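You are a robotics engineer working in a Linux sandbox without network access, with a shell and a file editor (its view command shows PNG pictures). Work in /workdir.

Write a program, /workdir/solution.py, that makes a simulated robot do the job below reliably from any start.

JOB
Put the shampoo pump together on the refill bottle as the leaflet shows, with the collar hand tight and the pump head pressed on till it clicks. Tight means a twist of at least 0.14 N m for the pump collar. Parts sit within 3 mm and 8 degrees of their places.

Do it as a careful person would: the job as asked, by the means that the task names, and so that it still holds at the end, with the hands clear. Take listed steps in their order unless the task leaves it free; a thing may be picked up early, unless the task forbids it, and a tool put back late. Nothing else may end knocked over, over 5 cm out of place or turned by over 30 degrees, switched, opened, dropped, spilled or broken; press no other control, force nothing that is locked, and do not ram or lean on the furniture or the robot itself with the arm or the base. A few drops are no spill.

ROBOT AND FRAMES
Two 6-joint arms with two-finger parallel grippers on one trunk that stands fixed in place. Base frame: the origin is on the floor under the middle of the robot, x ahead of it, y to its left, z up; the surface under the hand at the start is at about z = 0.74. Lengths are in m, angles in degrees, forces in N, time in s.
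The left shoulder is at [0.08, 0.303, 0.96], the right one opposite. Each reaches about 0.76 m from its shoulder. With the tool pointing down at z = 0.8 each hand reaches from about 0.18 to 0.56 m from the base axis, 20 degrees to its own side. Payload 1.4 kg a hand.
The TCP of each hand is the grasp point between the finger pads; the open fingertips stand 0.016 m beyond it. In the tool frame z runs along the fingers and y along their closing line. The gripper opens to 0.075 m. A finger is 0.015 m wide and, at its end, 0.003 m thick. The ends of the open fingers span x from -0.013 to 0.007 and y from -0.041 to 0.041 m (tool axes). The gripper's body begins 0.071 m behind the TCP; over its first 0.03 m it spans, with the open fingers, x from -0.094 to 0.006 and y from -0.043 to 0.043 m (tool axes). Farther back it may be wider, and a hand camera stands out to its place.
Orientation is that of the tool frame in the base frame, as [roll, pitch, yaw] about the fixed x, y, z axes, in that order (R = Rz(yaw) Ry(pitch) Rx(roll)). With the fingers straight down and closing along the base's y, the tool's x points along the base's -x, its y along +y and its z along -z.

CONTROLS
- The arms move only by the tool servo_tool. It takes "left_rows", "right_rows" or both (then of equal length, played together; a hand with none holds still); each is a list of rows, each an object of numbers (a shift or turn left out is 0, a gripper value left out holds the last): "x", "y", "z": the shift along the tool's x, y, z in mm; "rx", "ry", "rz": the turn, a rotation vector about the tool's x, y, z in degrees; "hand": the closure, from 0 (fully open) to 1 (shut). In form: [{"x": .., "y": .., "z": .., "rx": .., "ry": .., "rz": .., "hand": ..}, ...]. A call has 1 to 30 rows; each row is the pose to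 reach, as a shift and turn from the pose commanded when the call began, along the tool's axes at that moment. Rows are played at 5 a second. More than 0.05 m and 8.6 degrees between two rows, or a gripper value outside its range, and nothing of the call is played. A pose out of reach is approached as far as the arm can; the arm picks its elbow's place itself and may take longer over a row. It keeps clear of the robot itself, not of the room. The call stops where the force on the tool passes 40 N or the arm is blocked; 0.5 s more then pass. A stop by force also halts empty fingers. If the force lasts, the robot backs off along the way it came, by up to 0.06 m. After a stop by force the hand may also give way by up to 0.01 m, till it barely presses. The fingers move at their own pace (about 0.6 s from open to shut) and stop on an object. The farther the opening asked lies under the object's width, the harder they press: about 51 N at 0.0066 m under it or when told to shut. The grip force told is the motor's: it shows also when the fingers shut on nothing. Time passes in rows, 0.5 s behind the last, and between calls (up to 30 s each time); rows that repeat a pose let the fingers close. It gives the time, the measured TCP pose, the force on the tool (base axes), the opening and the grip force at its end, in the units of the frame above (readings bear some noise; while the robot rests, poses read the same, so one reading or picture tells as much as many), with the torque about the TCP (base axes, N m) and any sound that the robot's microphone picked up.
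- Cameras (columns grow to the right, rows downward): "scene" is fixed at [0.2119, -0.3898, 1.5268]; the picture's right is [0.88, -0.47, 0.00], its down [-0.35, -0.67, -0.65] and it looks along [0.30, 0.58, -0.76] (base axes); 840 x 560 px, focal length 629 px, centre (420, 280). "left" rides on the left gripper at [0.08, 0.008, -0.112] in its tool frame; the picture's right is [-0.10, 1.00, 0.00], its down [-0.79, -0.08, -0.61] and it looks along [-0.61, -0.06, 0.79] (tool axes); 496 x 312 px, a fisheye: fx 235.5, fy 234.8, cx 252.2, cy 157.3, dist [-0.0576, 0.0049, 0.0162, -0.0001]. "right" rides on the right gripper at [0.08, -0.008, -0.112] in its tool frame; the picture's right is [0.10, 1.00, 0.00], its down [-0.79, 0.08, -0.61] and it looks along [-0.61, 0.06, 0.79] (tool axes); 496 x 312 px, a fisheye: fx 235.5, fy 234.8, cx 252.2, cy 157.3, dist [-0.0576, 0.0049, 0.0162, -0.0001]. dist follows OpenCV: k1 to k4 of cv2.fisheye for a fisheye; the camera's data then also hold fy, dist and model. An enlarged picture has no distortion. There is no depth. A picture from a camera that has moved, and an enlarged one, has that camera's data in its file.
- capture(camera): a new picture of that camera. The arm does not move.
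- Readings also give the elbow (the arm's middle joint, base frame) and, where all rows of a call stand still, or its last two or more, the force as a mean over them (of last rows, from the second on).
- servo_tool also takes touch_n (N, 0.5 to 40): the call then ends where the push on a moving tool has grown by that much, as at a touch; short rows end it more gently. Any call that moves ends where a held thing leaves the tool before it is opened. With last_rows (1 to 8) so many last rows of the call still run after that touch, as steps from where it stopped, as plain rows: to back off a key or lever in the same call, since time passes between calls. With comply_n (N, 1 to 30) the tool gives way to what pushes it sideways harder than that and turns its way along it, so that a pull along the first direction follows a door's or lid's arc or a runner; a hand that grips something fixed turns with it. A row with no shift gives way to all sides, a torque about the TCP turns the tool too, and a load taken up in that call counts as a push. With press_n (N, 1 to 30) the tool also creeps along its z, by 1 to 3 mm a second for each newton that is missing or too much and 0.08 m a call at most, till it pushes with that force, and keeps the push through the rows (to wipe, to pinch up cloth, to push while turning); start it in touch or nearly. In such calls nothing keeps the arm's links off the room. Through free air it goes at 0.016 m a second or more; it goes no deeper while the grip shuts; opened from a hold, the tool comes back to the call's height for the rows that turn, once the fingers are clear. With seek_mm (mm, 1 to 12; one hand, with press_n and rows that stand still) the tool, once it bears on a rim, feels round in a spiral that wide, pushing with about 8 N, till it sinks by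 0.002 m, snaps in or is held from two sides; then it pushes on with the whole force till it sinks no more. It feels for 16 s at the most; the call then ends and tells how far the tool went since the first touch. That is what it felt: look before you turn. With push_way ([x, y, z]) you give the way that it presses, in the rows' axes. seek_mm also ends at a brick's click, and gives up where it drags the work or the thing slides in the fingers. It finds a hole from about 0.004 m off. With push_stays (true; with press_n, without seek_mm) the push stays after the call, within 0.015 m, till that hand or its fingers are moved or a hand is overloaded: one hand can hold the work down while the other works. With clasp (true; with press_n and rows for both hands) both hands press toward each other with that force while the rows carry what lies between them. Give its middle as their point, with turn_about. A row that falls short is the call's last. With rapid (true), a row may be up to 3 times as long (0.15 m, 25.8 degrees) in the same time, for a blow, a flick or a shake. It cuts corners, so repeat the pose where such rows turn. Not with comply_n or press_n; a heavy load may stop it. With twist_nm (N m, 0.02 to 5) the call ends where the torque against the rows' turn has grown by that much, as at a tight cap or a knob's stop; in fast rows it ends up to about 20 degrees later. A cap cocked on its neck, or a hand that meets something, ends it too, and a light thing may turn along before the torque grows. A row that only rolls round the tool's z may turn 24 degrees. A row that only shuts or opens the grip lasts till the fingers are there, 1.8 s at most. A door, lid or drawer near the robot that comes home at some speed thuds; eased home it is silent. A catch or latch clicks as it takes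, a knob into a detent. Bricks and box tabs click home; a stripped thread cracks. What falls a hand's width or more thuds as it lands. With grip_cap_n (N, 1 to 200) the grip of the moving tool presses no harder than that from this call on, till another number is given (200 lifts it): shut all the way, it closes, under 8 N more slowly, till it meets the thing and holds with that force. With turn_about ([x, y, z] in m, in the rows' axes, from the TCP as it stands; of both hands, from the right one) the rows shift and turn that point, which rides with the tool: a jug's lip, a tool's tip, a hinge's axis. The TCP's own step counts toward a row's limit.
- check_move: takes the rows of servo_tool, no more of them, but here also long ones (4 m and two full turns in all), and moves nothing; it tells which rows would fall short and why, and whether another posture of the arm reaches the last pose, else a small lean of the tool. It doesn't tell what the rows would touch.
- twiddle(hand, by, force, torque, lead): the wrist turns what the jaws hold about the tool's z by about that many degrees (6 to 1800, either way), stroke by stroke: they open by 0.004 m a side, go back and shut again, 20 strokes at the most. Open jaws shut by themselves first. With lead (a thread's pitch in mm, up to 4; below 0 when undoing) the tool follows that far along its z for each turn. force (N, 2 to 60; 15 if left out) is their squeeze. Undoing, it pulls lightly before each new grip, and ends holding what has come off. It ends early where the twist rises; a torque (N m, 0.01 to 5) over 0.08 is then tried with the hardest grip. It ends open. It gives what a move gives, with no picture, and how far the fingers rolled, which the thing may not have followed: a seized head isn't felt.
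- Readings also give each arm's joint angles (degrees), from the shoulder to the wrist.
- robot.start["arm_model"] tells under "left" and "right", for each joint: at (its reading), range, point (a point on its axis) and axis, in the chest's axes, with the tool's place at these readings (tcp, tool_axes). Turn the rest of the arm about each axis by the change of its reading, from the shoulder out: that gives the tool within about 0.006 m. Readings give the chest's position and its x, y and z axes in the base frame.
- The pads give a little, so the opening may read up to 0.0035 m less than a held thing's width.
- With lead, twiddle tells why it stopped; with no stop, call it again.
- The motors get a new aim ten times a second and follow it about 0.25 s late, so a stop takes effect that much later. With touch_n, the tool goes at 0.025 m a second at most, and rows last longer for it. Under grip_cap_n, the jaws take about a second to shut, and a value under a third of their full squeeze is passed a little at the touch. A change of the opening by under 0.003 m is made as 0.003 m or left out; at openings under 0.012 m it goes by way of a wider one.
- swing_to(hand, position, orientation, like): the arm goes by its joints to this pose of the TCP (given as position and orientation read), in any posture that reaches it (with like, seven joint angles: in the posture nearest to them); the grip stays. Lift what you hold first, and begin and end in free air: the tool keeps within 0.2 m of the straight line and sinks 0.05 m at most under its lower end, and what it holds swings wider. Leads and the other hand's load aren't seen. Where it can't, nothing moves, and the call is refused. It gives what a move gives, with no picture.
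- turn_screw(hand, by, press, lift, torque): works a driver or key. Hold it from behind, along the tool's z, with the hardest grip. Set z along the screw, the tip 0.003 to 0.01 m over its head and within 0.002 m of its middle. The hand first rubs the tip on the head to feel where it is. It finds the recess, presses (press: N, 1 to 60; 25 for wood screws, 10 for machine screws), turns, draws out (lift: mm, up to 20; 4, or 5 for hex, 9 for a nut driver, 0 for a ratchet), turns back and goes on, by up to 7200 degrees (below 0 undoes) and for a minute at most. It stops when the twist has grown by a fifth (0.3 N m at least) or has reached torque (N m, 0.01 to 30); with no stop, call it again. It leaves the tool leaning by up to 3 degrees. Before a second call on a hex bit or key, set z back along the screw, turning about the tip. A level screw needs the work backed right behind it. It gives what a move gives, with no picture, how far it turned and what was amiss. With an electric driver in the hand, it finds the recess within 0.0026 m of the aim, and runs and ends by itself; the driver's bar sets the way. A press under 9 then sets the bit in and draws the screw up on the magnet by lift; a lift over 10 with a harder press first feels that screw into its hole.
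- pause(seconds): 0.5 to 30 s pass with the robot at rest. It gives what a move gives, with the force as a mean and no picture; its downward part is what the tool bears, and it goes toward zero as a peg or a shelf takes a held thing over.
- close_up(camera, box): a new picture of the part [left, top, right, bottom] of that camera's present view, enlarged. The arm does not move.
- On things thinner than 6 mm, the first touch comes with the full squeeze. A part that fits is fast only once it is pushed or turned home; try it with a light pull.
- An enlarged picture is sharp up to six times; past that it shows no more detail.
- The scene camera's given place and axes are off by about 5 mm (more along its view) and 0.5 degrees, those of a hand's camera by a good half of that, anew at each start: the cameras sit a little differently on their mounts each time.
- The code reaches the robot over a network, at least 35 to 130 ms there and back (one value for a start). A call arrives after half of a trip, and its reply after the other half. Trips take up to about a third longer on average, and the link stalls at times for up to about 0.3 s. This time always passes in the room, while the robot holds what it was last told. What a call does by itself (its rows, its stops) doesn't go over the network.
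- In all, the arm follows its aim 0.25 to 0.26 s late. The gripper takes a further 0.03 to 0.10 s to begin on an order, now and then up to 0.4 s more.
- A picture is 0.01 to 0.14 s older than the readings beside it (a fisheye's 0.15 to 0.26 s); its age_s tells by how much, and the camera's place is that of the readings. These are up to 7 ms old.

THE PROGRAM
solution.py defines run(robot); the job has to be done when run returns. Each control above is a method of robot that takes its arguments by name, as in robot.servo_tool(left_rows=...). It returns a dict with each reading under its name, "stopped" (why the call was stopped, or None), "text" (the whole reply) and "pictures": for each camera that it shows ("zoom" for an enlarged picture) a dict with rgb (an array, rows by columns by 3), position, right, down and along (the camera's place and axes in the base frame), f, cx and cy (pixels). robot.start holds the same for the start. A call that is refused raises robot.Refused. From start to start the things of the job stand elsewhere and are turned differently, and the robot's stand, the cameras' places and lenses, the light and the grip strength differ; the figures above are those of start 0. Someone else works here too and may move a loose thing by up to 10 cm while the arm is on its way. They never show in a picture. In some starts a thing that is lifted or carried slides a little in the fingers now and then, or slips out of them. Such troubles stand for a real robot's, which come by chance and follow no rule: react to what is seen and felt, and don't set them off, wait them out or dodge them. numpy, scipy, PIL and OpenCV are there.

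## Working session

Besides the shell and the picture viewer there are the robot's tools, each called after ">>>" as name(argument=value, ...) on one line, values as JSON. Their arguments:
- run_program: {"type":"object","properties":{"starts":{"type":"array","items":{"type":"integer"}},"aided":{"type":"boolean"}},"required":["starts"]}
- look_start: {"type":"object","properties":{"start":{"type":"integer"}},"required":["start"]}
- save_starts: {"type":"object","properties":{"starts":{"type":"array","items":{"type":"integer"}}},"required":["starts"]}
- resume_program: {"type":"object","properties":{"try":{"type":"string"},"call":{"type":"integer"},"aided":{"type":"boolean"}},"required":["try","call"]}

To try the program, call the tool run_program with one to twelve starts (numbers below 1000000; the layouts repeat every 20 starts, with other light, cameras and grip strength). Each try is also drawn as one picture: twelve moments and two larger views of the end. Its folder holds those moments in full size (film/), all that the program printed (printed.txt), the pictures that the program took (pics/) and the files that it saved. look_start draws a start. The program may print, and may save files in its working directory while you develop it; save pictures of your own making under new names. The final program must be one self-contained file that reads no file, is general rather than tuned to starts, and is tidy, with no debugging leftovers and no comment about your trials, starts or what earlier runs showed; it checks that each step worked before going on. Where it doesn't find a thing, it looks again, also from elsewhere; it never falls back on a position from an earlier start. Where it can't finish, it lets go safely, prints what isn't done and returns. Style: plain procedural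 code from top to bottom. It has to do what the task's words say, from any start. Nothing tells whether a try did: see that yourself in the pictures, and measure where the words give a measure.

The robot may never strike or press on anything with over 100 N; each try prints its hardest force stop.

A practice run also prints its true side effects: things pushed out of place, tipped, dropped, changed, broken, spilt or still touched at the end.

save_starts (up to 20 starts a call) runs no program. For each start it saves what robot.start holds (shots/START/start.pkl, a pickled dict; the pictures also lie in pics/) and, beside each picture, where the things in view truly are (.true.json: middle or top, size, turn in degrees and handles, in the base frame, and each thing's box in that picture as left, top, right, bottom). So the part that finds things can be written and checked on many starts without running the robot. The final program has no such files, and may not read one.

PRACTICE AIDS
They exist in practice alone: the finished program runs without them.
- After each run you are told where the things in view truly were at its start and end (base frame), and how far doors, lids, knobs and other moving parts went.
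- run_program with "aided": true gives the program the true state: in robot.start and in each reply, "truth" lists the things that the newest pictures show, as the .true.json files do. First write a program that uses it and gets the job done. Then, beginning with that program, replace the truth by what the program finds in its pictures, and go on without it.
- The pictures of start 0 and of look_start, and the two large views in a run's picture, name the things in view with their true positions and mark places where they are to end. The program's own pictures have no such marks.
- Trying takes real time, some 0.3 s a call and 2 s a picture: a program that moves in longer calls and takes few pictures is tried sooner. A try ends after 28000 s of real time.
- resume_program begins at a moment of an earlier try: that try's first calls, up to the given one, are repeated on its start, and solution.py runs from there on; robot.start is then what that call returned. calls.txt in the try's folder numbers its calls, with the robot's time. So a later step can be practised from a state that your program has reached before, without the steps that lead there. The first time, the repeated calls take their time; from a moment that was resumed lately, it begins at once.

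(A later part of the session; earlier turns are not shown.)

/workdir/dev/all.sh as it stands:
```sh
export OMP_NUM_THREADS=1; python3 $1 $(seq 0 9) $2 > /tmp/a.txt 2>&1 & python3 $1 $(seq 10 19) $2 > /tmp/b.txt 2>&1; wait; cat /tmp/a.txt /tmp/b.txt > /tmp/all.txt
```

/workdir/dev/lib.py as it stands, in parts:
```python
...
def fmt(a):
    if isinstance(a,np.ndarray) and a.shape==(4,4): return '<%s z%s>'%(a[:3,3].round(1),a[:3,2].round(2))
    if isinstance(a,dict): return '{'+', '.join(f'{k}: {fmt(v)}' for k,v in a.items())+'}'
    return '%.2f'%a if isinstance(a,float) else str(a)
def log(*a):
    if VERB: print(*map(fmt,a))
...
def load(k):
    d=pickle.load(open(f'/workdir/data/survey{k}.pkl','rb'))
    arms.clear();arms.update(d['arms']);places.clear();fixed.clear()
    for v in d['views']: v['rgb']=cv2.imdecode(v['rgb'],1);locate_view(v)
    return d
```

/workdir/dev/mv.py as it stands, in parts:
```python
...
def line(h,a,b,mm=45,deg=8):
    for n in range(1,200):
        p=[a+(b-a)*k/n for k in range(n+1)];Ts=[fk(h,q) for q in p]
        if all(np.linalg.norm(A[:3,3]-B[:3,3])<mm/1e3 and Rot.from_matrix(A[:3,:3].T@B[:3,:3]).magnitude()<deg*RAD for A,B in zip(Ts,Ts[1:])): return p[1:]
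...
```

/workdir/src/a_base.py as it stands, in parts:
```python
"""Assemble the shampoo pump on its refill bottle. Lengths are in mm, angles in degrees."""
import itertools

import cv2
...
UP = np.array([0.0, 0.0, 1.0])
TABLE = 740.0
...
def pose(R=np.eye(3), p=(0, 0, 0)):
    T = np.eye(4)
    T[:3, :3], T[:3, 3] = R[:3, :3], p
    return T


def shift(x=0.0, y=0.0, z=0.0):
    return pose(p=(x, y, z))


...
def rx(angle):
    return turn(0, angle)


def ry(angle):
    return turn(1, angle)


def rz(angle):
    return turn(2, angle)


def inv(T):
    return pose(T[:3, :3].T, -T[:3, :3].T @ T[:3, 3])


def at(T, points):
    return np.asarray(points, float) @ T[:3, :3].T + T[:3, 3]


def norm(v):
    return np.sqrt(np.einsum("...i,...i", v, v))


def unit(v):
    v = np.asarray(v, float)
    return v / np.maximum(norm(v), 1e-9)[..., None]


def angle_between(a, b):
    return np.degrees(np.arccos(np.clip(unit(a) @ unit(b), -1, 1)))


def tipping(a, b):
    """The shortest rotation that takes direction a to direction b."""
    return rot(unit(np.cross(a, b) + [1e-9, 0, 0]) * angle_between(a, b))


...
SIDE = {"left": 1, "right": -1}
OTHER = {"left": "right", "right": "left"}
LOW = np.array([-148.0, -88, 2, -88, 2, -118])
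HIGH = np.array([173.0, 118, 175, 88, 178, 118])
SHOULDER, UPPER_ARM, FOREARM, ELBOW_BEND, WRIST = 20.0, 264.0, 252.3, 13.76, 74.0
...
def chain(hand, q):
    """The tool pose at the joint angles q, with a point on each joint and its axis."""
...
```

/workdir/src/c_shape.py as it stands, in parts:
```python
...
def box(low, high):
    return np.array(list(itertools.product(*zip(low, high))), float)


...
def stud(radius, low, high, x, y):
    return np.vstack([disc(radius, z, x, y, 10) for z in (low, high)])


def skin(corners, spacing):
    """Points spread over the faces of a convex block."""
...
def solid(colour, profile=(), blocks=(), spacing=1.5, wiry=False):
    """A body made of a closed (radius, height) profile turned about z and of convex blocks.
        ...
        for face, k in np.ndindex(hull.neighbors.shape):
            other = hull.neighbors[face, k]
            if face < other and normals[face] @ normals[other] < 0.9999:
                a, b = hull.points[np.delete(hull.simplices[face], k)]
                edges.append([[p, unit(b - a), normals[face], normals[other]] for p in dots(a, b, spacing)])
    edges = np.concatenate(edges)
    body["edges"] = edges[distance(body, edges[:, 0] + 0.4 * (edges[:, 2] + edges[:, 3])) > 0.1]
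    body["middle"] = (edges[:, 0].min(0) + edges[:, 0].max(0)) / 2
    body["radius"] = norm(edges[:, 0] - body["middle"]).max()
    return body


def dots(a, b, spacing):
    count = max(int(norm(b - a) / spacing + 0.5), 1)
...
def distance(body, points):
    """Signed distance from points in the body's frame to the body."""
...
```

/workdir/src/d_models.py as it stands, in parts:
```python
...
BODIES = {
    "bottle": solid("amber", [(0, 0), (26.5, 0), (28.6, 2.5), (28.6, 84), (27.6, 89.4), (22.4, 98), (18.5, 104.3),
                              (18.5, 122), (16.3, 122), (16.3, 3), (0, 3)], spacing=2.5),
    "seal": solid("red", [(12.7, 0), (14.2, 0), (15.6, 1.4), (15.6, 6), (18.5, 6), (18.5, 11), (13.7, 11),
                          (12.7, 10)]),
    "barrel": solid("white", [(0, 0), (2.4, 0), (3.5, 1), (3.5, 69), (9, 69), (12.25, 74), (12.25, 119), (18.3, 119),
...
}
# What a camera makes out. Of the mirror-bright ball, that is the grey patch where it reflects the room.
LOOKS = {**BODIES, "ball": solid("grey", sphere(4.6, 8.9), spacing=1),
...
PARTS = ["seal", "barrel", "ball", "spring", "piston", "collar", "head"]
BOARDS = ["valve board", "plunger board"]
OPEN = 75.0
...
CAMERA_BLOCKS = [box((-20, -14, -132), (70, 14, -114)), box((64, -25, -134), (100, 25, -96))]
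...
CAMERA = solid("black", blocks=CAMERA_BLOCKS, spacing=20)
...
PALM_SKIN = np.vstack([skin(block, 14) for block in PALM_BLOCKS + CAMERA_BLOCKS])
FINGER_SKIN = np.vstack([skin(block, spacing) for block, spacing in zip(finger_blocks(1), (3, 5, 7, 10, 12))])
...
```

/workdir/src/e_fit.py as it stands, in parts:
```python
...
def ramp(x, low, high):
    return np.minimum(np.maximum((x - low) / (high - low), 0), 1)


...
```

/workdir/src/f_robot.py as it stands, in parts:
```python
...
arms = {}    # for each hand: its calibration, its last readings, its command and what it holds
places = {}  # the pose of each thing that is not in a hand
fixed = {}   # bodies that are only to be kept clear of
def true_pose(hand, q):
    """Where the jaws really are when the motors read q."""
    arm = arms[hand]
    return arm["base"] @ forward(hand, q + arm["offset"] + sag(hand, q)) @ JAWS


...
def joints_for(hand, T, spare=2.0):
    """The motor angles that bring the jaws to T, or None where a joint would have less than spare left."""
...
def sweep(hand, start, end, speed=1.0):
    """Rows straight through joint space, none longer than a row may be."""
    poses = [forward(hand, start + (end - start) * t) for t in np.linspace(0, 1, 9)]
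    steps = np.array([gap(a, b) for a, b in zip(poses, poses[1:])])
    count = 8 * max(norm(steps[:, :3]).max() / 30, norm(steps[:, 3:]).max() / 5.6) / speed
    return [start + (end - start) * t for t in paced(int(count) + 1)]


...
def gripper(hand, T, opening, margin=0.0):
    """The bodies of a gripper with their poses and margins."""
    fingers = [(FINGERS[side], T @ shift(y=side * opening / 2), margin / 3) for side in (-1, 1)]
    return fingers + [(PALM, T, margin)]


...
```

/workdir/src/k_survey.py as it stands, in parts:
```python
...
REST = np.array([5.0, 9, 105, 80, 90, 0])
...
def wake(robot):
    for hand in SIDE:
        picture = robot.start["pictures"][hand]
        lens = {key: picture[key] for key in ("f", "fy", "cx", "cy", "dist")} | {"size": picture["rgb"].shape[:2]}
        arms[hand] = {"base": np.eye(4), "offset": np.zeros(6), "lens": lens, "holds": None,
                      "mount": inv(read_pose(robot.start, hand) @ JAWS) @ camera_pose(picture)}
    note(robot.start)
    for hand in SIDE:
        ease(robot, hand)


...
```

View /workdir/pics/v.png

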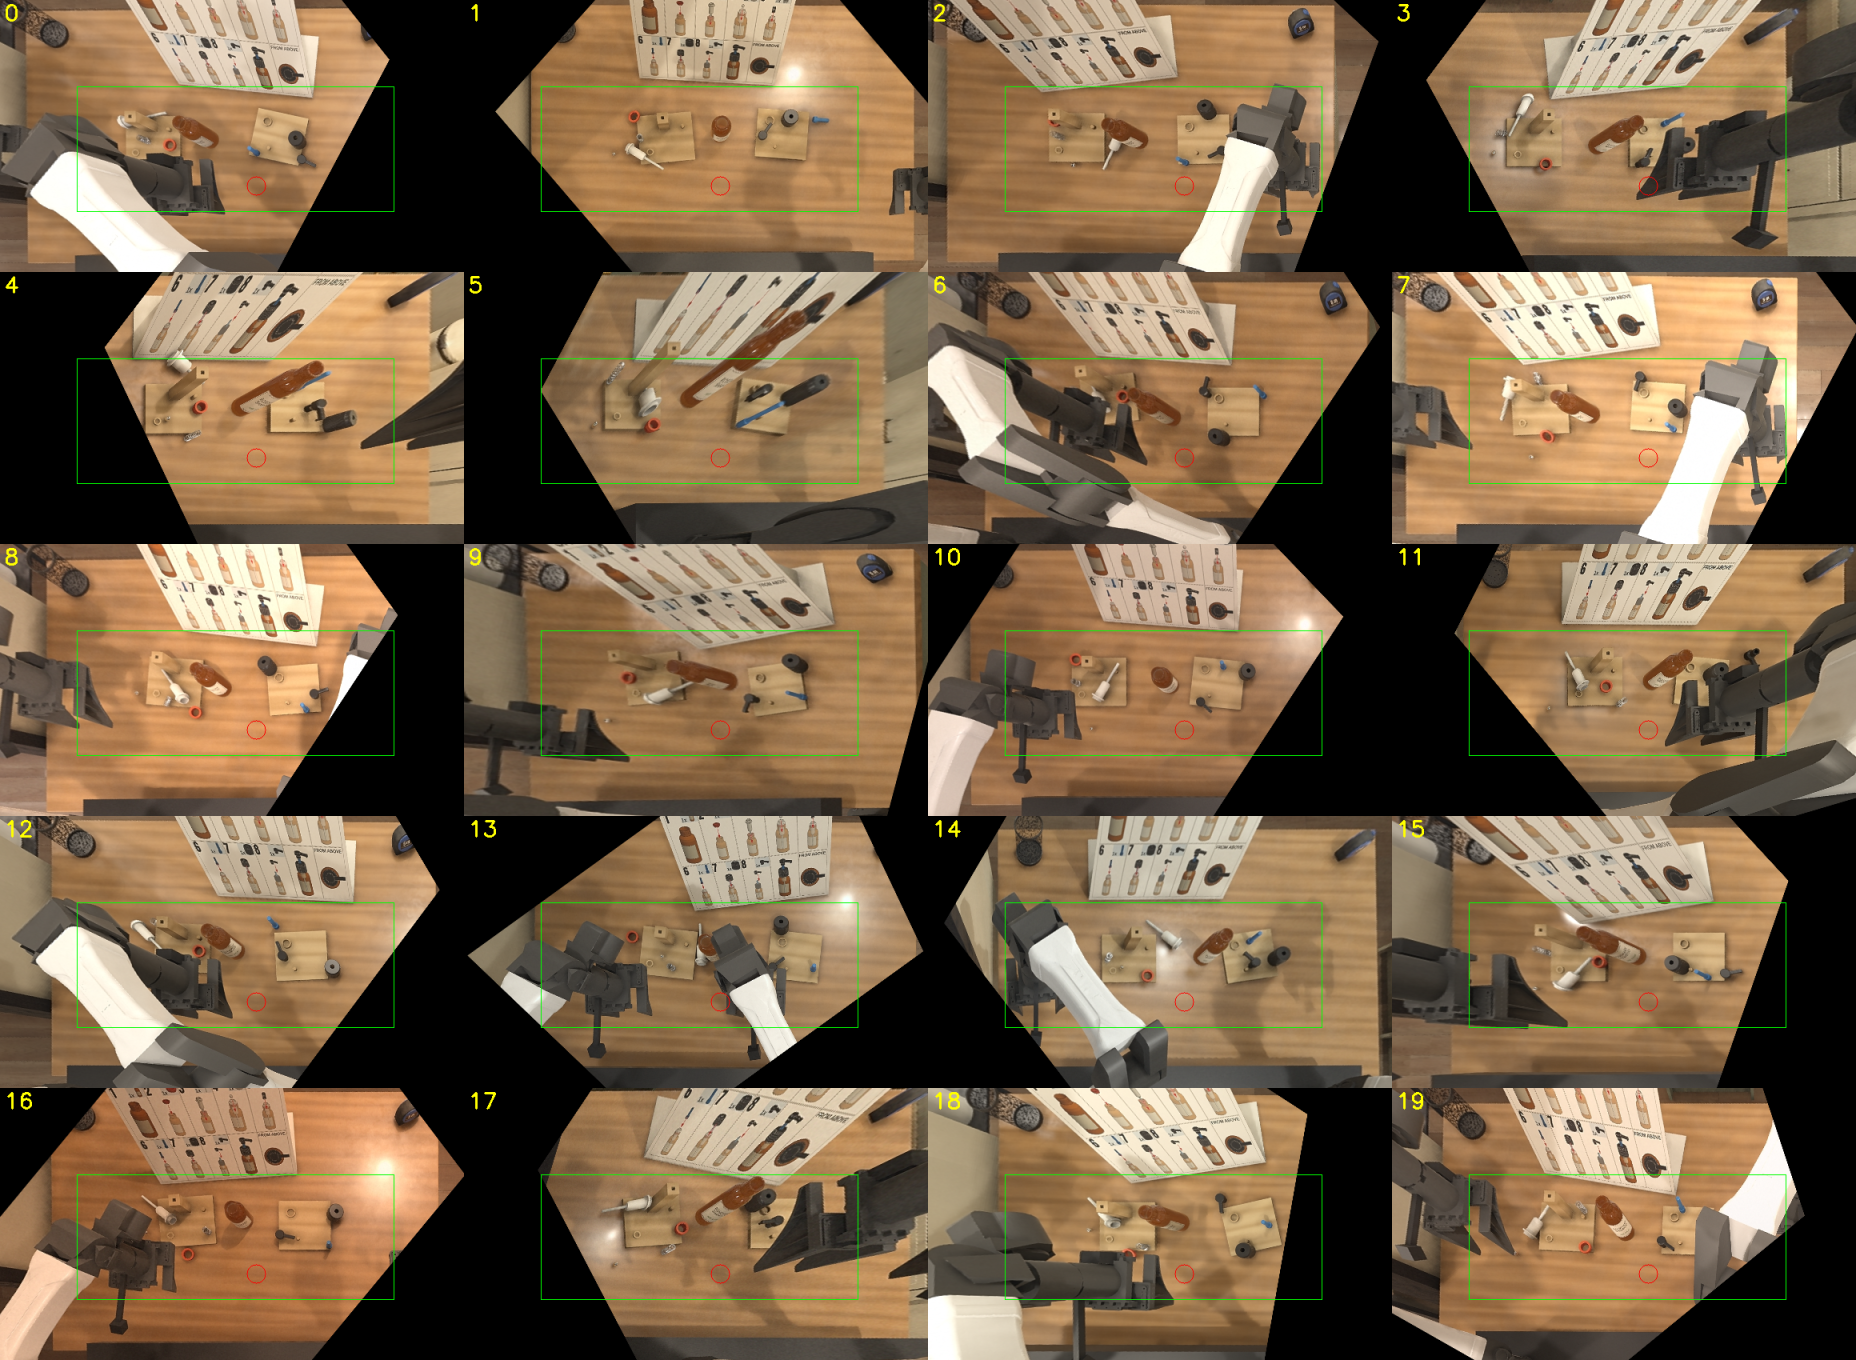

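```bash
cd /workdir; cat > src/j_plan.py <<'E'


# ---------------------------------------------------------------- keeping clear

LIMBS = [solid("white", blocks=[stud(radius, -30, length + 30, 0, 0)], spacing=100)
         for radius, length in ((48, UPPER_ARM), (45, FOREARM), (40, WRIST))]
BOUNDS = [(solid("white", blocks=[box(low, high)], spacing=900), np.eye(4), 0) for low, high in (
    ((-300, -400, 0), (140, 400, 1000)), ((760, -900, 0), (1200, 900, 950)),
    ((0, 640, 0), (1200, 900, 2000)), ((0, -900, 0), (1200, -560, 2000)))]
GIVE = 3.0  # fingertips may come this much closer to the table and the boards than to anything else


def joints(hand, q):
    """Where the shoulder, the elbow and the two wrist joints are."""
    return at(arms[hand]["base"], chain(hand, q + arms[hand]["offset"])[1][1:5])


def limbs(hand, q, margin):
    ends = joints(hand, q)
    return [(body, pose(tipping(UP, b - a), a), margin) for body, a, b in zip(LIMBS, ends, ends[1:])]


def arm_bodies(hand, q, margin=8.0):
    T = true_pose(hand, q)
    return gripper(hand, T, arms[hand]["opening"], margin) + [(CAMERA, T, margin)] + limbs(hand, q, margin)


def obstacles(hand, *skipped):
    """What a hand has to keep clear of, leaving out the named things."""
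    things = [(BODIES[name], shift(z=-GIVE * (name in BOARDS)) @ T, 0)
              for name, T in places.items() if name not in skipped]
    return things + list(fixed.values()) + BOUNDS + arm_bodies(OTHER[hand], arms[OTHER[hand]]["q"])


def shell(*openings):
    """Points on a gripper whose jaws stand at these openings."""
    fingers = np.vstack([FINGER_SKIN + [0, opening / 2, 0] for opening in openings])
    return np.vstack([fingers, fingers * [1, -1, 1], PALM_SKIN])


def room(points, bodies, spare=0.0, most=30.0):
    """The least distance from points to bodies, less what each point is to have to spare."""
    spare = spare + np.zeros(len(points))
    for body, T, margin in bodies:
        near = norm(points - at(T, body["middle"])) - spare < body["radius"] + margin + most
        if near.any():
            most = min(most, (distance(body, at(inv(T), points[near])) - spare[near]).min() - margin)
    return most


def clearance(hand, q, points, bodies):
    """The room round an arm at q that carries these points. Those far from the fingertips need more of it."""
    T, ends = true_pose(hand, q), joints(hand, q)
    balls = np.vstack([np.linspace(ends[1], ends[2], 7), ends[3]])
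    spare = np.r_[0.035 * norm(points[:, ::2] - [0, 12]), np.full(len(balls), 52)]
    points = np.vstack([at(T, points), balls])
    own = room(at(T, CAMERA_BLOCKS[1]), limbs(hand, q, 0)) + 15
    return room(points, bodies, spare, min(own, (points[:, 2] - spare).min() - TABLE + GIVE, 30))


def laden(hand):
    """Points on a gripper and on what it holds."""
    loads = [at(H, BODIES[name]["skin"]) for name, H in arms[hand]["holds"].items()]
    return np.vstack([shell(arms[hand]["opening"]), *loads])


def route(hand, goal):
    """Joint angles to pass through on a clear way to the goal, or None."""
    start, points, bodies, rng = arms[hand]["q"], laden(hand), obstacles(hand), np.random.default_rng(0)
    ends = [(true_pose(hand, q)[:3, 3], clearance(hand, q, points, bodies) - 1.5) for q in (start, goal)]

    def passable(q):
        p = true_pose(hand, q)[:3, 3]
        return clearance(hand, q, points, bodies) > min(16, *(free + 0.1 * norm(p - end) for end, free in ends))

    @functools.cache
    def clear(i, j):
        rows = sweep(hand, nodes[i], nodes[j], 0.6)
        return all(passable(rows[k]) for k in rng.permutation(len(rows)))

    nodes = [start, goal]
    if clear(0, 1):
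        return [goal]
    extra = [joints_for(hand, shift(z=up) @ true_pose(hand, q)) for q in (start, goal) for up in (30, 70, 120)]
    extra += [start + (goal - start) * t - [0, back, 0, 0, 0, 0] for t in (0, 0.5, 1) for back in (8, 20)] + [REST]
    extra += [start + (goal - start) * rng.random() + rng.normal([0, -10, 0, 0, 0, 0], 20) for _ in range(40)]
    nodes += [q for q in extra if q is not None and (q > LOW + 2).all() and (q < HIGH - 2).all() and passable(q)]
    effort = norm((np.array(nodes)[:, None] - nodes) * [1, 1, 1, 0.6, 0.5, 0.4]) + 5
    ways = [list(itertools.pairwise((0, *via, 1))) for count in (1, 2, 3)
            for via in itertools.permutations(range(2, min(len(nodes), 60 if count < 3 else 18)), count)]
    for way in sorted(ways, key=lambda way: sum(effort[leg] for leg in way)):
        if all(clear(*leg) for leg in (way[0], way[-1], *way)):
            return [nodes[j] for _, j in way]
    return None


# ---------------------------------------------------------------- choosing grasps

# For each thing: the grip force, and where it may be taken (height, width there, how far out on the fingers).
GRIPS = {"bottle": (30, [(113, 37, 8), (66, 57.2, 4)]),
         "seal": (8, [(8.5, 37, 12)]),
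         "barrel": (25, [(88, 24.5, 7), (96, 24.5, 7), (103, 24.5, 7), (109, 24.5, 8), (127, 26, 12)]),
         "ball": (8, [(6.5, 13, 11.5)]),
         "spring": (8, [(23, 17.8, 10)]),
         "piston": (12, [(41, 11.8, 11.5)]),
         "collar": (20, [(22, 45.8, 7)]),
         "head": (20, [(17.5, 28, 10)])}
# For each part: the part that it is lined up with, its height over the bottle's foot, and the most that it may be
# above that when it is let go.
SEATS = {"seal": ("bottle", 116, 4), "barrel": ("seal", 8, 40), "ball": ("barrel", 83, 59),
         "spring": ("barrel", 90, 40), "piston": ("barrel", 120, 8), "collar": ("barrel", 107, 10),
         "head": ("piston", 158, 3)}
AZIMUTHS = np.arange(0, 360, 15)
HOVER = 50.0
built = ["bottle"]  # the bottle and the parts that are on it


def stack(*skipped):
    return [(BODIES[name], places[name], 0) for name in built if name not in skipped]


def stack_top():
    return max(at(T, body["skin"])[:, 2].max() for body, T, _ in stack())


def grip_pose(height, lean, out):
    """The jaws in a thing's frame, closing across its axis and leaning from it."""
    return shift(z=height) @ ry(180 + lean) @ shift(1, 0, -out)


def backed(T, away):
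    """The jaws at T, drawn back as nearly upward as can be without a move along their closing line."""
    return shift(*away * unit(UP - T[:3, 1] * T[2, 1])) @ T


def strain(q):
    """A penalty for joint angles close to their ends, or with the arm stretched out."""
    return ramp(np.minimum(q - LOW, HIGH - q), 14, 2).sum() + 2 * ramp(q[2], 55, 25)


def rating(hand, poses, points, bodies, least):
    """The room that a hand has through these poses, up to 8, less its strain; -99 where that is under least."""
    path = [joints_for(hand, T, 3) for T in poses]
    if any(q is None for q in path):
        return -99
    free = 8
    for q in path:
        free = min(free, clearance(hand, q, points, bodies))
        if free < least:
            return -99
    return free - max(strain(q) for q in path)


def lowest(T, width):
    """How far above T the jaws have to stay to open without touching what is built."""
    points, bodies = shell(width + 0.6, width + 7), stack()
    return next((up for up in np.arange(0, 70, 1.5) if room(at(shift(z=up) @ T, points), bodies) > 0), 99)


def grasps(name):
    """The grasps that a thing's own shape allows: the jaws in its frame at azimuth 0, the width, and the azimuths."""
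    own = [(BODIES[part], inv(places[name]) @ places[part], 0) for part in (built if name in built else [name])]
    spots = GRIPS[name][1] + [(SEATS["collar"][1] + 18, 45.8, 8)] * (name == "bottle" and "collar" in built)
    for (height, width, out), lean in itertools.product(spots, range(-110, 111, 10)):
        G, points = grip_pose(height, lean, out), shell(width + 4)
        fits = [room(at(rz(a) @ G, points), own) > 1.6 for a in (AZIMUTHS if name in ("head", "bottle") else [0])]
        if any(fits):
            yield G, width, np.broadcast_to(fits, AZIMUTHS.shape)


def ways_to_take(hand, name, T, G, width, allowed):
    """For each azimuth, how well a hand can take a thing at T, and how wide it should open for it."""
    bodies, results = obstacles(hand, *(built if name in built else [name])), []
    for azimuth, allow in zip(AZIMUTHS, allowed):
        poses = [backed(T @ rz(azimuth) @ G, away) for away in (0, 12, 28, HOVER)]
        best = (-99, 0)
        if allow and joints_for(hand, poses[0]) is not None:
            for play in (8, 5.5, 3.5):
                if best[0] < play - 1:
                    opening = min(width + 2 * play, OPEN)
                    value = rating(hand, poses, shell(opening, width), bodies, 1)
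                    own = min(room(at(inv(T) @ P, shell(opening)), [(BODIES[name], np.eye(4), 0)]) for P in poses)
                    best = max(best, (min(value, own) if own > 2 else -99, opening))
        results.append(best)
    return np.array(results).T


def ways_to_leave(hand, name, T, G, width):
    """For each azimuth, how well a hand can bring a thing down to T and leave it there."""
    if name in SEATS and name not in built:
        low, high = lowest(T @ G, width), stack_top() + 12 - T[2, 3]
        if low > SEATS[name][2]:
            return np.full(len(AZIMUTHS), -99.0)
    else:
        low, high = 0, HOVER
    bodies, points = obstacles(hand, name, *built), shell(width + 12)
    heights = (low, (low + high) / 2, max(high, low + 30))
    return np.array([rating(hand, [shift(z=up) @ T @ rz(azimuth) @ G for up in heights], points, bodies, 4)
                     for azimuth in AZIMUTHS]) - low / 10


def choose_grasp(name, goal, keyed):
    """The best way to take a thing to a goal, whose turn about its axis counts if keyed. None if there is none.

    Returns the hand, its pose in the thing's frame, the thing's width there, the opening, and the goal as turned.
    """
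    T, options = places[name], []
    flips = [np.eye(4)] + [shift(z=2 * BODIES[name]["middle"][2]) @ rx(180)] * (name == "spring")
    for (G, width, allowed), hand, flip in itertools.product(grasps(name), SIDE, flips):
        if (T @ flip)[2, 2] * G[2, 2] > 0.1 or abs(G[2, 2]) < 0.7 * abs(T[2, 2]) - 0.45:
            continue
        here, openings = ways_to_take(hand, name, T @ flip, G, width, allowed)
        if here.max() < -50:
            continue
        there = ways_to_leave(hand, name, goal, G, width)
        score = here + (there if keyed else there.max()) - 3 * (1 + G[2, 2])
        k = score.argmax()
        options.append((score[k], hand, flip, rz(AZIMUTHS[k]) @ G, width, openings[k],
                        goal if keyed else goal @ rz(AZIMUTHS[there.argmax()] - AZIMUTHS[k]), here[k], there.max()))
    best = max(options, key=lambda option: option[0], default=[-99])
    if best[0] < -50:
        return None
    log("grasp", name, best[1], best[0], best[7:], "lean", angle_between(best[3][:3, 2], -UP) * np.sign(best[3][2, 0]), "h", best[3][2, 3], best[4:6])  # DEBUG
    places[name] = T @ best[2]
    return best[1], *best[3:7]
E
python3 - <<'E'
import re
p='/workdir/src/a_base.py';s=open(p).read();s=s.replace("import itertools\n","import functools\nimport itertools\n");open(p,'w').write(s)
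p='/workdir/src/c_shape.py';s=open(p).read()
s=s.replace('''    return body


def dots''','''    return body


def dots''');open(p,'w').write(s)
p='/workdir/src/d_models.py';s=open(p).read()
s=s.replace('''# What a camera makes out.''','''for thing in BODIES.values():
    thing["skin"] = skin(np.vstack(thing["pieces"]), 7)
# What a camera makes out.''');open(p,'w').write(s)
p='/workdir/src/k_survey.py';s=open(p).read();s=s.replace('"holds": None','"holds": {}');open(p,'w').write(s)
E
cat > dev/p1.py <<'E'
from lib import *
def world(k):
    d=pickle.load(open(f'/workdir/data/survey{k}.pkl','rb'))
    P,A,Gg,L=pickle.load(open(f'/workdir/data/found{k}.pkl','rb'))
    arms.clear();arms.update(A);places.clear();places.update(P);fixed.clear();fixed['leaflet']=L
    for a in arms.values(): a.update(holds={},q=REST,command=REST,opening=75)
    for n in ('seal','collar'):
        if places[n][2,2]<0: places[n]=places[n]@shift(z=2*BODIES[n]['middle'][2])@rx(180)
    places['ball']=Gg@shift(*np.array(d['truth']['valve ball']['centre'])*1e3-[0,0,6.5])
    places['bottle']=pose(rz(d['truth']['refill bottle']['yaw']),places['bottle'][:3,3])
    built[:]=['bottle']
    return d
if __name__=='__main__':
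  for k in [int(a) for a in sys.argv[1:] if a!='-v']:
    world(k);print('==',k);home=places['bottle'];spot=pose(home,(370,0,740))
    t=time.time();r=choose_grasp('bottle',spot,False)
    if r is None: print('NONE bottle')
    places['bottle']=spot
    for n in PARTS:
        seat=spot@shift(z=SEATS[n][1]);r=choose_grasp(n,seat,n=='head')
        if r is None: print('NONE',n,fmt(places[n]))
        places[n]=seat;built.append(n)
    if choose_grasp('bottle',home,True) is None: print('NONE back')
    print('t %.1f'%(time.time()-t),flush=True)
E
cd dev; OMP_NUM_THREADS=1 python3 p1.py 0 1 -v; python3 -c "
from lib import *
print({n:len(b['skin']) for n,b in BODIES.items()})"
```

```text
== 0
grasp bottle left 15.69 (np.float64(7.690595076592041), np.float64(8.0)) lean -0.00 h 70.00 (57.2, np.float64(73.2))
grasp seal left 15.69 (np.float64(7.687555940217285), np.float64(8.0)) lean -0.00 h 20.50 (37, np.float64(53.0))
grasp barrel left 6.77 (np.float64(2.9943587511503607), np.float64(4.85)) lean 50.00 h 101.27 (24.5, np.float64(35.5))
grasp ball left 7.38 (np.float64(4.776413335990014), np.float64(2.5999999999999996)) lean -0.00 h 18.00 (13, np.float64(29.0))
grasp spring left 12.35 (np.float64(7.695457517259122), np.float64(4.7)) lean 10.00 h 33.02 (17.8, np.float64(33.8))
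grasp piston left 15.94 (np.float64(7.989343619641), np.float64(8.0)) lean 10.00 h 52.50 (11.8, np.float64(27.8))
grasp collar right 15.55 (np.float64(7.685078460941984), np.float64(7.914891213493167)) lean -10.00 h 28.72 (45.8, np.float64(61.8))
grasp head right 15.49 (np.float64(7.675009445723884), np.float64(8.0)) lean -20.00 h 26.55 (28, np.float64(44.0))
grasp bottle left 15.73 (np.float64(8.0), np.float64(8.0)) lean -20.00 h 132.18 (45.8, np.float64(61.8))
t 42.8
== 1
grasp bottle right 15.29 (np.float64(7.6903106532558425), np.float64(8.0)) lean 30.00 h 69.96 (57.2, np.float64(73.2))
grasp seal left 13.06 (np.float64(5.462875766573923), np.float64(8.0)) lean -30.00 h 18.39 (37, np.float64(53.0))
grasp barrel left 5.52 (np.float64(5.303428468756358), np.float64(3.2126442049654034)) lean -90.00 h 87.00 (24.5, np.float64(40.5))
grasp ball left 7.31 (np.float64(4.7770908147733735), np.float64(2.536828628878167)) lean -0.00 h 18.00 (13, np.float64(29.0))
grasp spring left 12.35 (np.float64(7.695457517259207), np.float64(4.7)) lean 10.00 h 33.02 (17.8, np.float64(33.8))
grasp piston right 9.74 (np.float64(4.216150631313792), np.float64(8.0)) lean -80.00 h 42.01 (11.8, np.float64(22.8))
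grasp collar right 15.65 (np.float64(7.693105173822827), np.float64(8.0)) lean 10.00 h 29.07 (45.8, np.float64(61.8))
grasp head right 15.60 (np.float64(7.675621904650395), np.float64(8.0)) lean -10.00 h 27.17 (28, np.float64(44.0))
grasp bottle left 15.30 (np.float64(8.0), np.float64(8.0)) lean -40.00 h 130.49 (45.8, np.float64(61.8))
t 31.0
{'bottle': 849, 'seal': 192, 'barrel': 492, 'ball': 296, 'spring': 92, 'piston': 232, 'collar': 338, 'head': 253, 'valve board': 1598, 'plunger board': 1129}
```

```bash
cd /workdir; python3 - <<'E'
p='/workdir/src/j_plan.py';s=open(p).read()
s=s.replace('''GRIPS = {"bottle": (30, [(113, 37, 8), (66, 57.2, 4)]),''','''GRIPS = {"bottle": (30, [(113, 37, 8)]),''')
s=s.replace('''    spots = GRIPS[name][1] + [(SEATS["collar"][1] + 18, 45.8, 8)] * (name == "bottle" and "collar" in built)
''','''    spots = [(SEATS["collar"][1] + 18, 45.8, 8)] if name == "bottle" and "collar" in built else GRIPS[name][1]
''')
s=s.replace('''def strain(q):''','''def hover(name):
    """How far back from its grasp the jaws wait, clear above a thing."""
    return 85.0 if name == "bottle" and "piston" in built else 50.0


def strain(q):''')
s=s.replace("HOVER = 50.0\n","")
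s=s.replace("for away in (0, 12, 28, HOVER)]","for away in (0, 12, 28, hover(name))]")
s=s.replace("low, high = 0, HOVER","low, high = 0, hover(name)")
open(p,'w').write(s)
E
cd dev; OMP_NUM_THREADS=1 python3 -m cProfile -s tottime p1.py 2 | head -30
```

```text
== 2
t 41.7
         15436335 function calls (15410123 primitive calls) in 42.802 seconds

   Ordered by: internal time

   ncalls  tottime  percall  cumtime  percall filename:lineno(function)
    30490    5.586    0.000   20.711    0.001 j_plan.py:41(room)
   382217    4.874    0.000    4.874    0.000 {method 'reduce' of 'numpy.ufunc' objects}
   342661    3.055    0.000    3.216    0.000 a_base.py:63(at)
   299889    2.934    0.000    2.934    0.000 {built-in method numpy._core._multiarray_umath.c_einsum}
    59997    2.843    0.000    7.384    0.000 c_shape.py:83(distance)
   899410    2.065    0.000    2.876    0.000 _twodim_base_impl.py:176(eye)
    47001    1.894    0.000    5.936    0.000 a_base.py:119(chain)
   410303    1.828    0.000    3.027    0.000 a_base.py:38(turn)
   299889    1.477    0.000    4.899    0.000 a_base.py:67(norm)
   476237    1.175    0.000    2.801    0.000 a_base.py:28(pose)
    27760    1.041    0.000    2.364    0.000 a_base.py:137(inverse)
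   128362    0.738    0.000    1.588    0.000 a_base.py:59(inv)
    23977    0.624    0.000    5.064    0.000 a_base.py:157(sag)
   953964    0.584    0.000    0.584    0.000 {built-in method numpy.zeros}
    23523    0.572    0.000    1.856    0.000 numeric.py:1556(cross)
    23439    0.490    0.000    0.497    0.000 a_base.py:20(rot)
     7398    0.453    0.000   28.224    0.004 j_plan.py:51(clearance)
   141437    0.449    0.000    0.701    0.000 numeric.py:1420(normalize_axis_tuple)
   102728    0.441    0.000    1.245    0.000 a_base.py:71(unit)
    71998    0.390    0.000    0.735    0.000 shape_base.py:220(vstack)
    27760    0.359    0.000    6.803    0.000 f_robot.py:24(joints_for)
    16567    0.334    0.000    0.728    0.000 j_plan.py:35(shell)
   170075    0.324    0.000    0.324    0.000 {built-in method numpy.array}
```

```bash
cd /workdir; python3 - <<'E'
p='/workdir/src/j_plan.py';s=open(p).read()
a=s.index('BOUNDS = ');b=s.index('GIVE = ')
s=s[:a]+s[b:]
s=s.replace('''to anything else
''','''to anything else
BOUNDS = np.array([[140, -560, TABLE - GIVE], [760, 640, 1500]])
''')
s=s.replace(" + BOUNDS + arm_bodies"," + arm_bodies")
a=s.index('def room(');b=s.index('def laden(')
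s=s[:a]+'''def room(points, bodies, spare=0.0, most=8.0):
    """The least distance, up to most, from points to bodies, less what each point is to have to spare."""
    spare, columns = spare + np.zeros(len(points)), points.T.copy()
    low, high = (columns - spare).min(1), (columns + spare).max(1)
    for body, T, margin in bodies:
        middle, reach = at(T, body["middle"]), abs(T[:3, :3]) @ body["half"] + margin + max(most, 0)
        if (middle - reach < high).all() and (middle + reach > low).all():
            near = (abs(columns - middle[:, None]) - reach[:, None]).max(0) < spare
            if near.any():
                most = min(most, (distance(body, at(inv(T), points[near])) - spare[near]).min() - margin)
    return most


def clearance(hand, q, points, bodies, most=8.0):
    """The room round an arm at q that carries these points. Those far from the fingertips need more of it."""
    T, ends = true_pose(hand, q), joints(hand, q)
    spare = 0.035 * np.hypot(points[:, 0], points[:, 2] - 12)
    points = at(T, points)
    columns = points.T.copy()
    most = min(most, *((columns - spare).min(1) - BOUNDS[0]), *(BOUNDS[1] - columns.max(1)))
    if abs(q[3]) > 70 or abs(q[4] - 90) > 45:
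        most = room(at(T, CAMERA_BLOCKS[1]), limbs(hand, q, -15), 0, most)
    if most > 0:
        most = room(points, bodies, spare, most)
    return room(np.vstack([np.linspace(ends[1], ends[2], 7), ends[3]]), bodies, 52, most)


'''+s[b:]
s=s.replace("clearance(hand, q, points, bodies) - 1.5)","clearance(hand, q, points, bodies, 20) - 1.5)")
s=s.replace("return clearance(hand, q, points, bodies) > min(16","return clearance(hand, q, points, bodies, 20) > min(16")
s=s.replace('''    path = [joints_for(hand, T, 3) for T in poses]
    if any(q is None for q in path):
        return -99
    free = 8
    for q in path:
        free = min(free, clearance(hand, q, points, bodies))
        if free < least:
            return -99
    return free - max(strain(q) for q in path)''','''    free, worst = 8, 0
    for T in (poses[-1], *poses[:-1]):
        q = joints_for(hand, T, 3)
        if q is None or (free := clearance(hand, q, points, bodies, free)) < least:
            return -99
        worst = max(worst, strain(q))
    return free - worst''')
s=s.replace("if allow and joints_for(hand, poses[0]) is not None:","if allow and all(joints_for(hand, P, 3) is not None for P in poses[::3]):")
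s=s.replace('''                    own = min(room(at(inv(T) @ P, shell(opening)), [(BODIES[name], np.eye(4), 0)]) for P in poses)
                    best = max(best, (min(value, own) if own > 2 else -99, opening))''','''                    if value > best[0]:
                        own = room(np.vstack([at(P, shell(opening)) for P in poses[:3]]), [(BODIES[name], T, 0)])
                        best = max(best, (min(value, own) if own > 2 else -99, opening))''')
open(p,'w').write(s)
p='/workdir/src/c_shape.py';s=open(p).read()
s=s.replace('''    body["radius"] = norm''','''    body["half"] = abs(np.vstack(body["pieces"]) - body["middle"]).max(0)
    body["radius"] = norm''');open(p,'w').write(s)
p='/workdir/dev/p1.py';s=open(p).read()
s=s.replace("fixed['leaflet']=L","fixed['leaflet']=(solid('white',blocks=L[0]['pieces'],spacing=50),*L[1:])");open(p,'w').write(s)
p='/workdir/dev/lib.py';s=open(p).read()
s=s.replace("    if isinstance(a,dict):","    if isinstance(a,(tuple,list)): return '['+' '.join(map(fmt,a))+']'\n    if isinstance(a,dict):");open(p,'w').write(s)
E
cd dev; sh all.sh p1.py -v; grep -v "^grasp [a-z]* [a-z]* 1[0-9]" /tmp/all.txt | sed 's/^grasp //' | cut -c1-90 | awk '/^==/{printf "\n%s ",$0;next}{printf "| %s ",$0}'
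```

```text
== 0 | barrel left 6.77 [2.99 4.85] lean 50.00 h 101.27 [24.50 35.50] | ball left 7.38 [4.78 2.60] lean -0.00 h 18.00 [13 29.00] | t 20.2 
== 1 | barrel left 5.58 [5.30 3.28] lean -90.00 h 87.00 [24.50 40.50] | ball left 7.31 [4.78 2.54] lean -0.00 h 18.00 [13 29.00] | piston right 9.74 [4.22 8.00] lean -80.00 h 42.01 [11.80 22.80] | t 15.0 
== 2 | barrel left 6.78 [6.73 3.05] lean -90.00 h 87.00 [24.50 40.50] | ball left 7.01 [4.55 2.46] lean -0.00 h 18.00 [13 29.00] | t 18.4 
== 3 | NONE barrel <[544.9 443.8 751.9] z[ 0.89 -0.45  0.05]> | ball left 7.15 [4.77 2.38] lean -0.00 h 18.00 [13 29.00] | spring left 6.49 [3.92 4.55] lean -70.00 h 25.48 [17.80 28.80] | t 15.4 
== 4 | NONE barrel <[569.  162.9 751. ] z[0.57 0.82 0.04]> | ball left 7.37 [4.77 2.60] lean -0.00 h 18.00 [13 29.00] | t 19.3 
== 5 | ball left 7.38 [4.78 2.60] lean -0.00 h 18.00 [13 29.00] | t 19.7 
== 6 | ball left 7.35 [4.78 2.57] lean -0.00 h 18.00 [13 29.00] | head left 9.15 [2.22 8.00] lean -50.00 h 23.16 [28 44.00] | t 19.6 
== 7 | NONE barrel <[472.7 420.7 760.2] z[ 0.97 -0.25  0.  ]> | ball left 7.38 [4.78 2.60] lean -0.00 h 18.00 [13 29.00] | NONE spring <[616.5 322.7 753.6] z[-0.98  0.17  0.05]> | t 17.4 
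== 8 | barrel left 8.55 [5.50 4.55] lean 60.00 h 100.37 [24.50 35.50] | ball left 7.38 [4.78 2.60] lean -0.00 h 18.00 [13 29.00] | spring left 8.02 [4.03 4.70] lean 40.00 h 31.30 [17.80 28.80] | t 19.9 
== 9 | barrel left 9.95 [6.18 4.85] lean 50.00 h 101.27 [24.50 40.50] | ball left 7.38 [4.78 2.60] lean -0.00 h 18.00 [13 29.00] | t 19.5 
== 10 | ball left 7.31 [4.78 2.52] lean -0.00 h 18.00 [13 29.00] | t 20.1 
== 11 | ball left 7.38 [4.78 2.60] lean -0.00 h 18.00 [13 29.00] | NONE head <[ 595.3 -306.9  761.7] z[ 0.01  0.02 -1.  ]> | t 18.6 
== 12 | barrel left 4.65 [4.21 3.44] lean -90.00 h 87.00 [24.50 40.50] | ball left 7.14 [4.78 2.36] lean -0.00 h 18.00 [13 29.00] | t 15.3 
== 13 | barrel left 1.14 [0.12 3.50] lean 80.00 h 105.20 [24.50 31.50] | ball left 7.24 [4.64 2.60] lean -0.00 h 18.00 [13 24.00] | t 19.6 
== 14 | barrel right 9.63 [5.86 4.85] lean 50.00 h 101.27 [24.50 40.50] | ball left 7.35 [4.77 2.58] lean -0.00 h 18.00 [13 29.00] | t 20.9 
== 15 | barrel left 9.88 [8.00 4.36] lean 80.00 h 105.20 [24.50 40.50] | ball left 7.38 [4.78 2.60] lean -0.00 h 18.00 [13 29.00] | t 23.9 
== 16 | barrel left 8.15 [5.12 5.00] lean 70.00 h 106.33 [24.50 35.50] | ball left 7.38 [4.78 2.60] lean -0.00 h 18.00 [13 29.00] | t 21.1 
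== 17 | barrel left 9.54 [7.79 4.23] lean 80.00 h 105.20 [24.50 40.50] | ball left 7.38 [4.78 2.60] lean -0.00 h 18.00 [13 29.00] | t 17.5 
== 18 | barrel left 5.56 [2.60 4.93] lean 70.00 h 106.33 [24.50 31.50] | ball left 7.38 [4.78 2.60] lean -0.00 h 18.00 [13 29.00] | t 19.6 
== 19 | barrel left 9.39 [5.61 4.85] lean 50.00 h 101.27 [24.50 40.50] | ball left 7.38 [4.78 2.60] lean -0.00 h 18.00 [13 29.00] | t 18.8 
```

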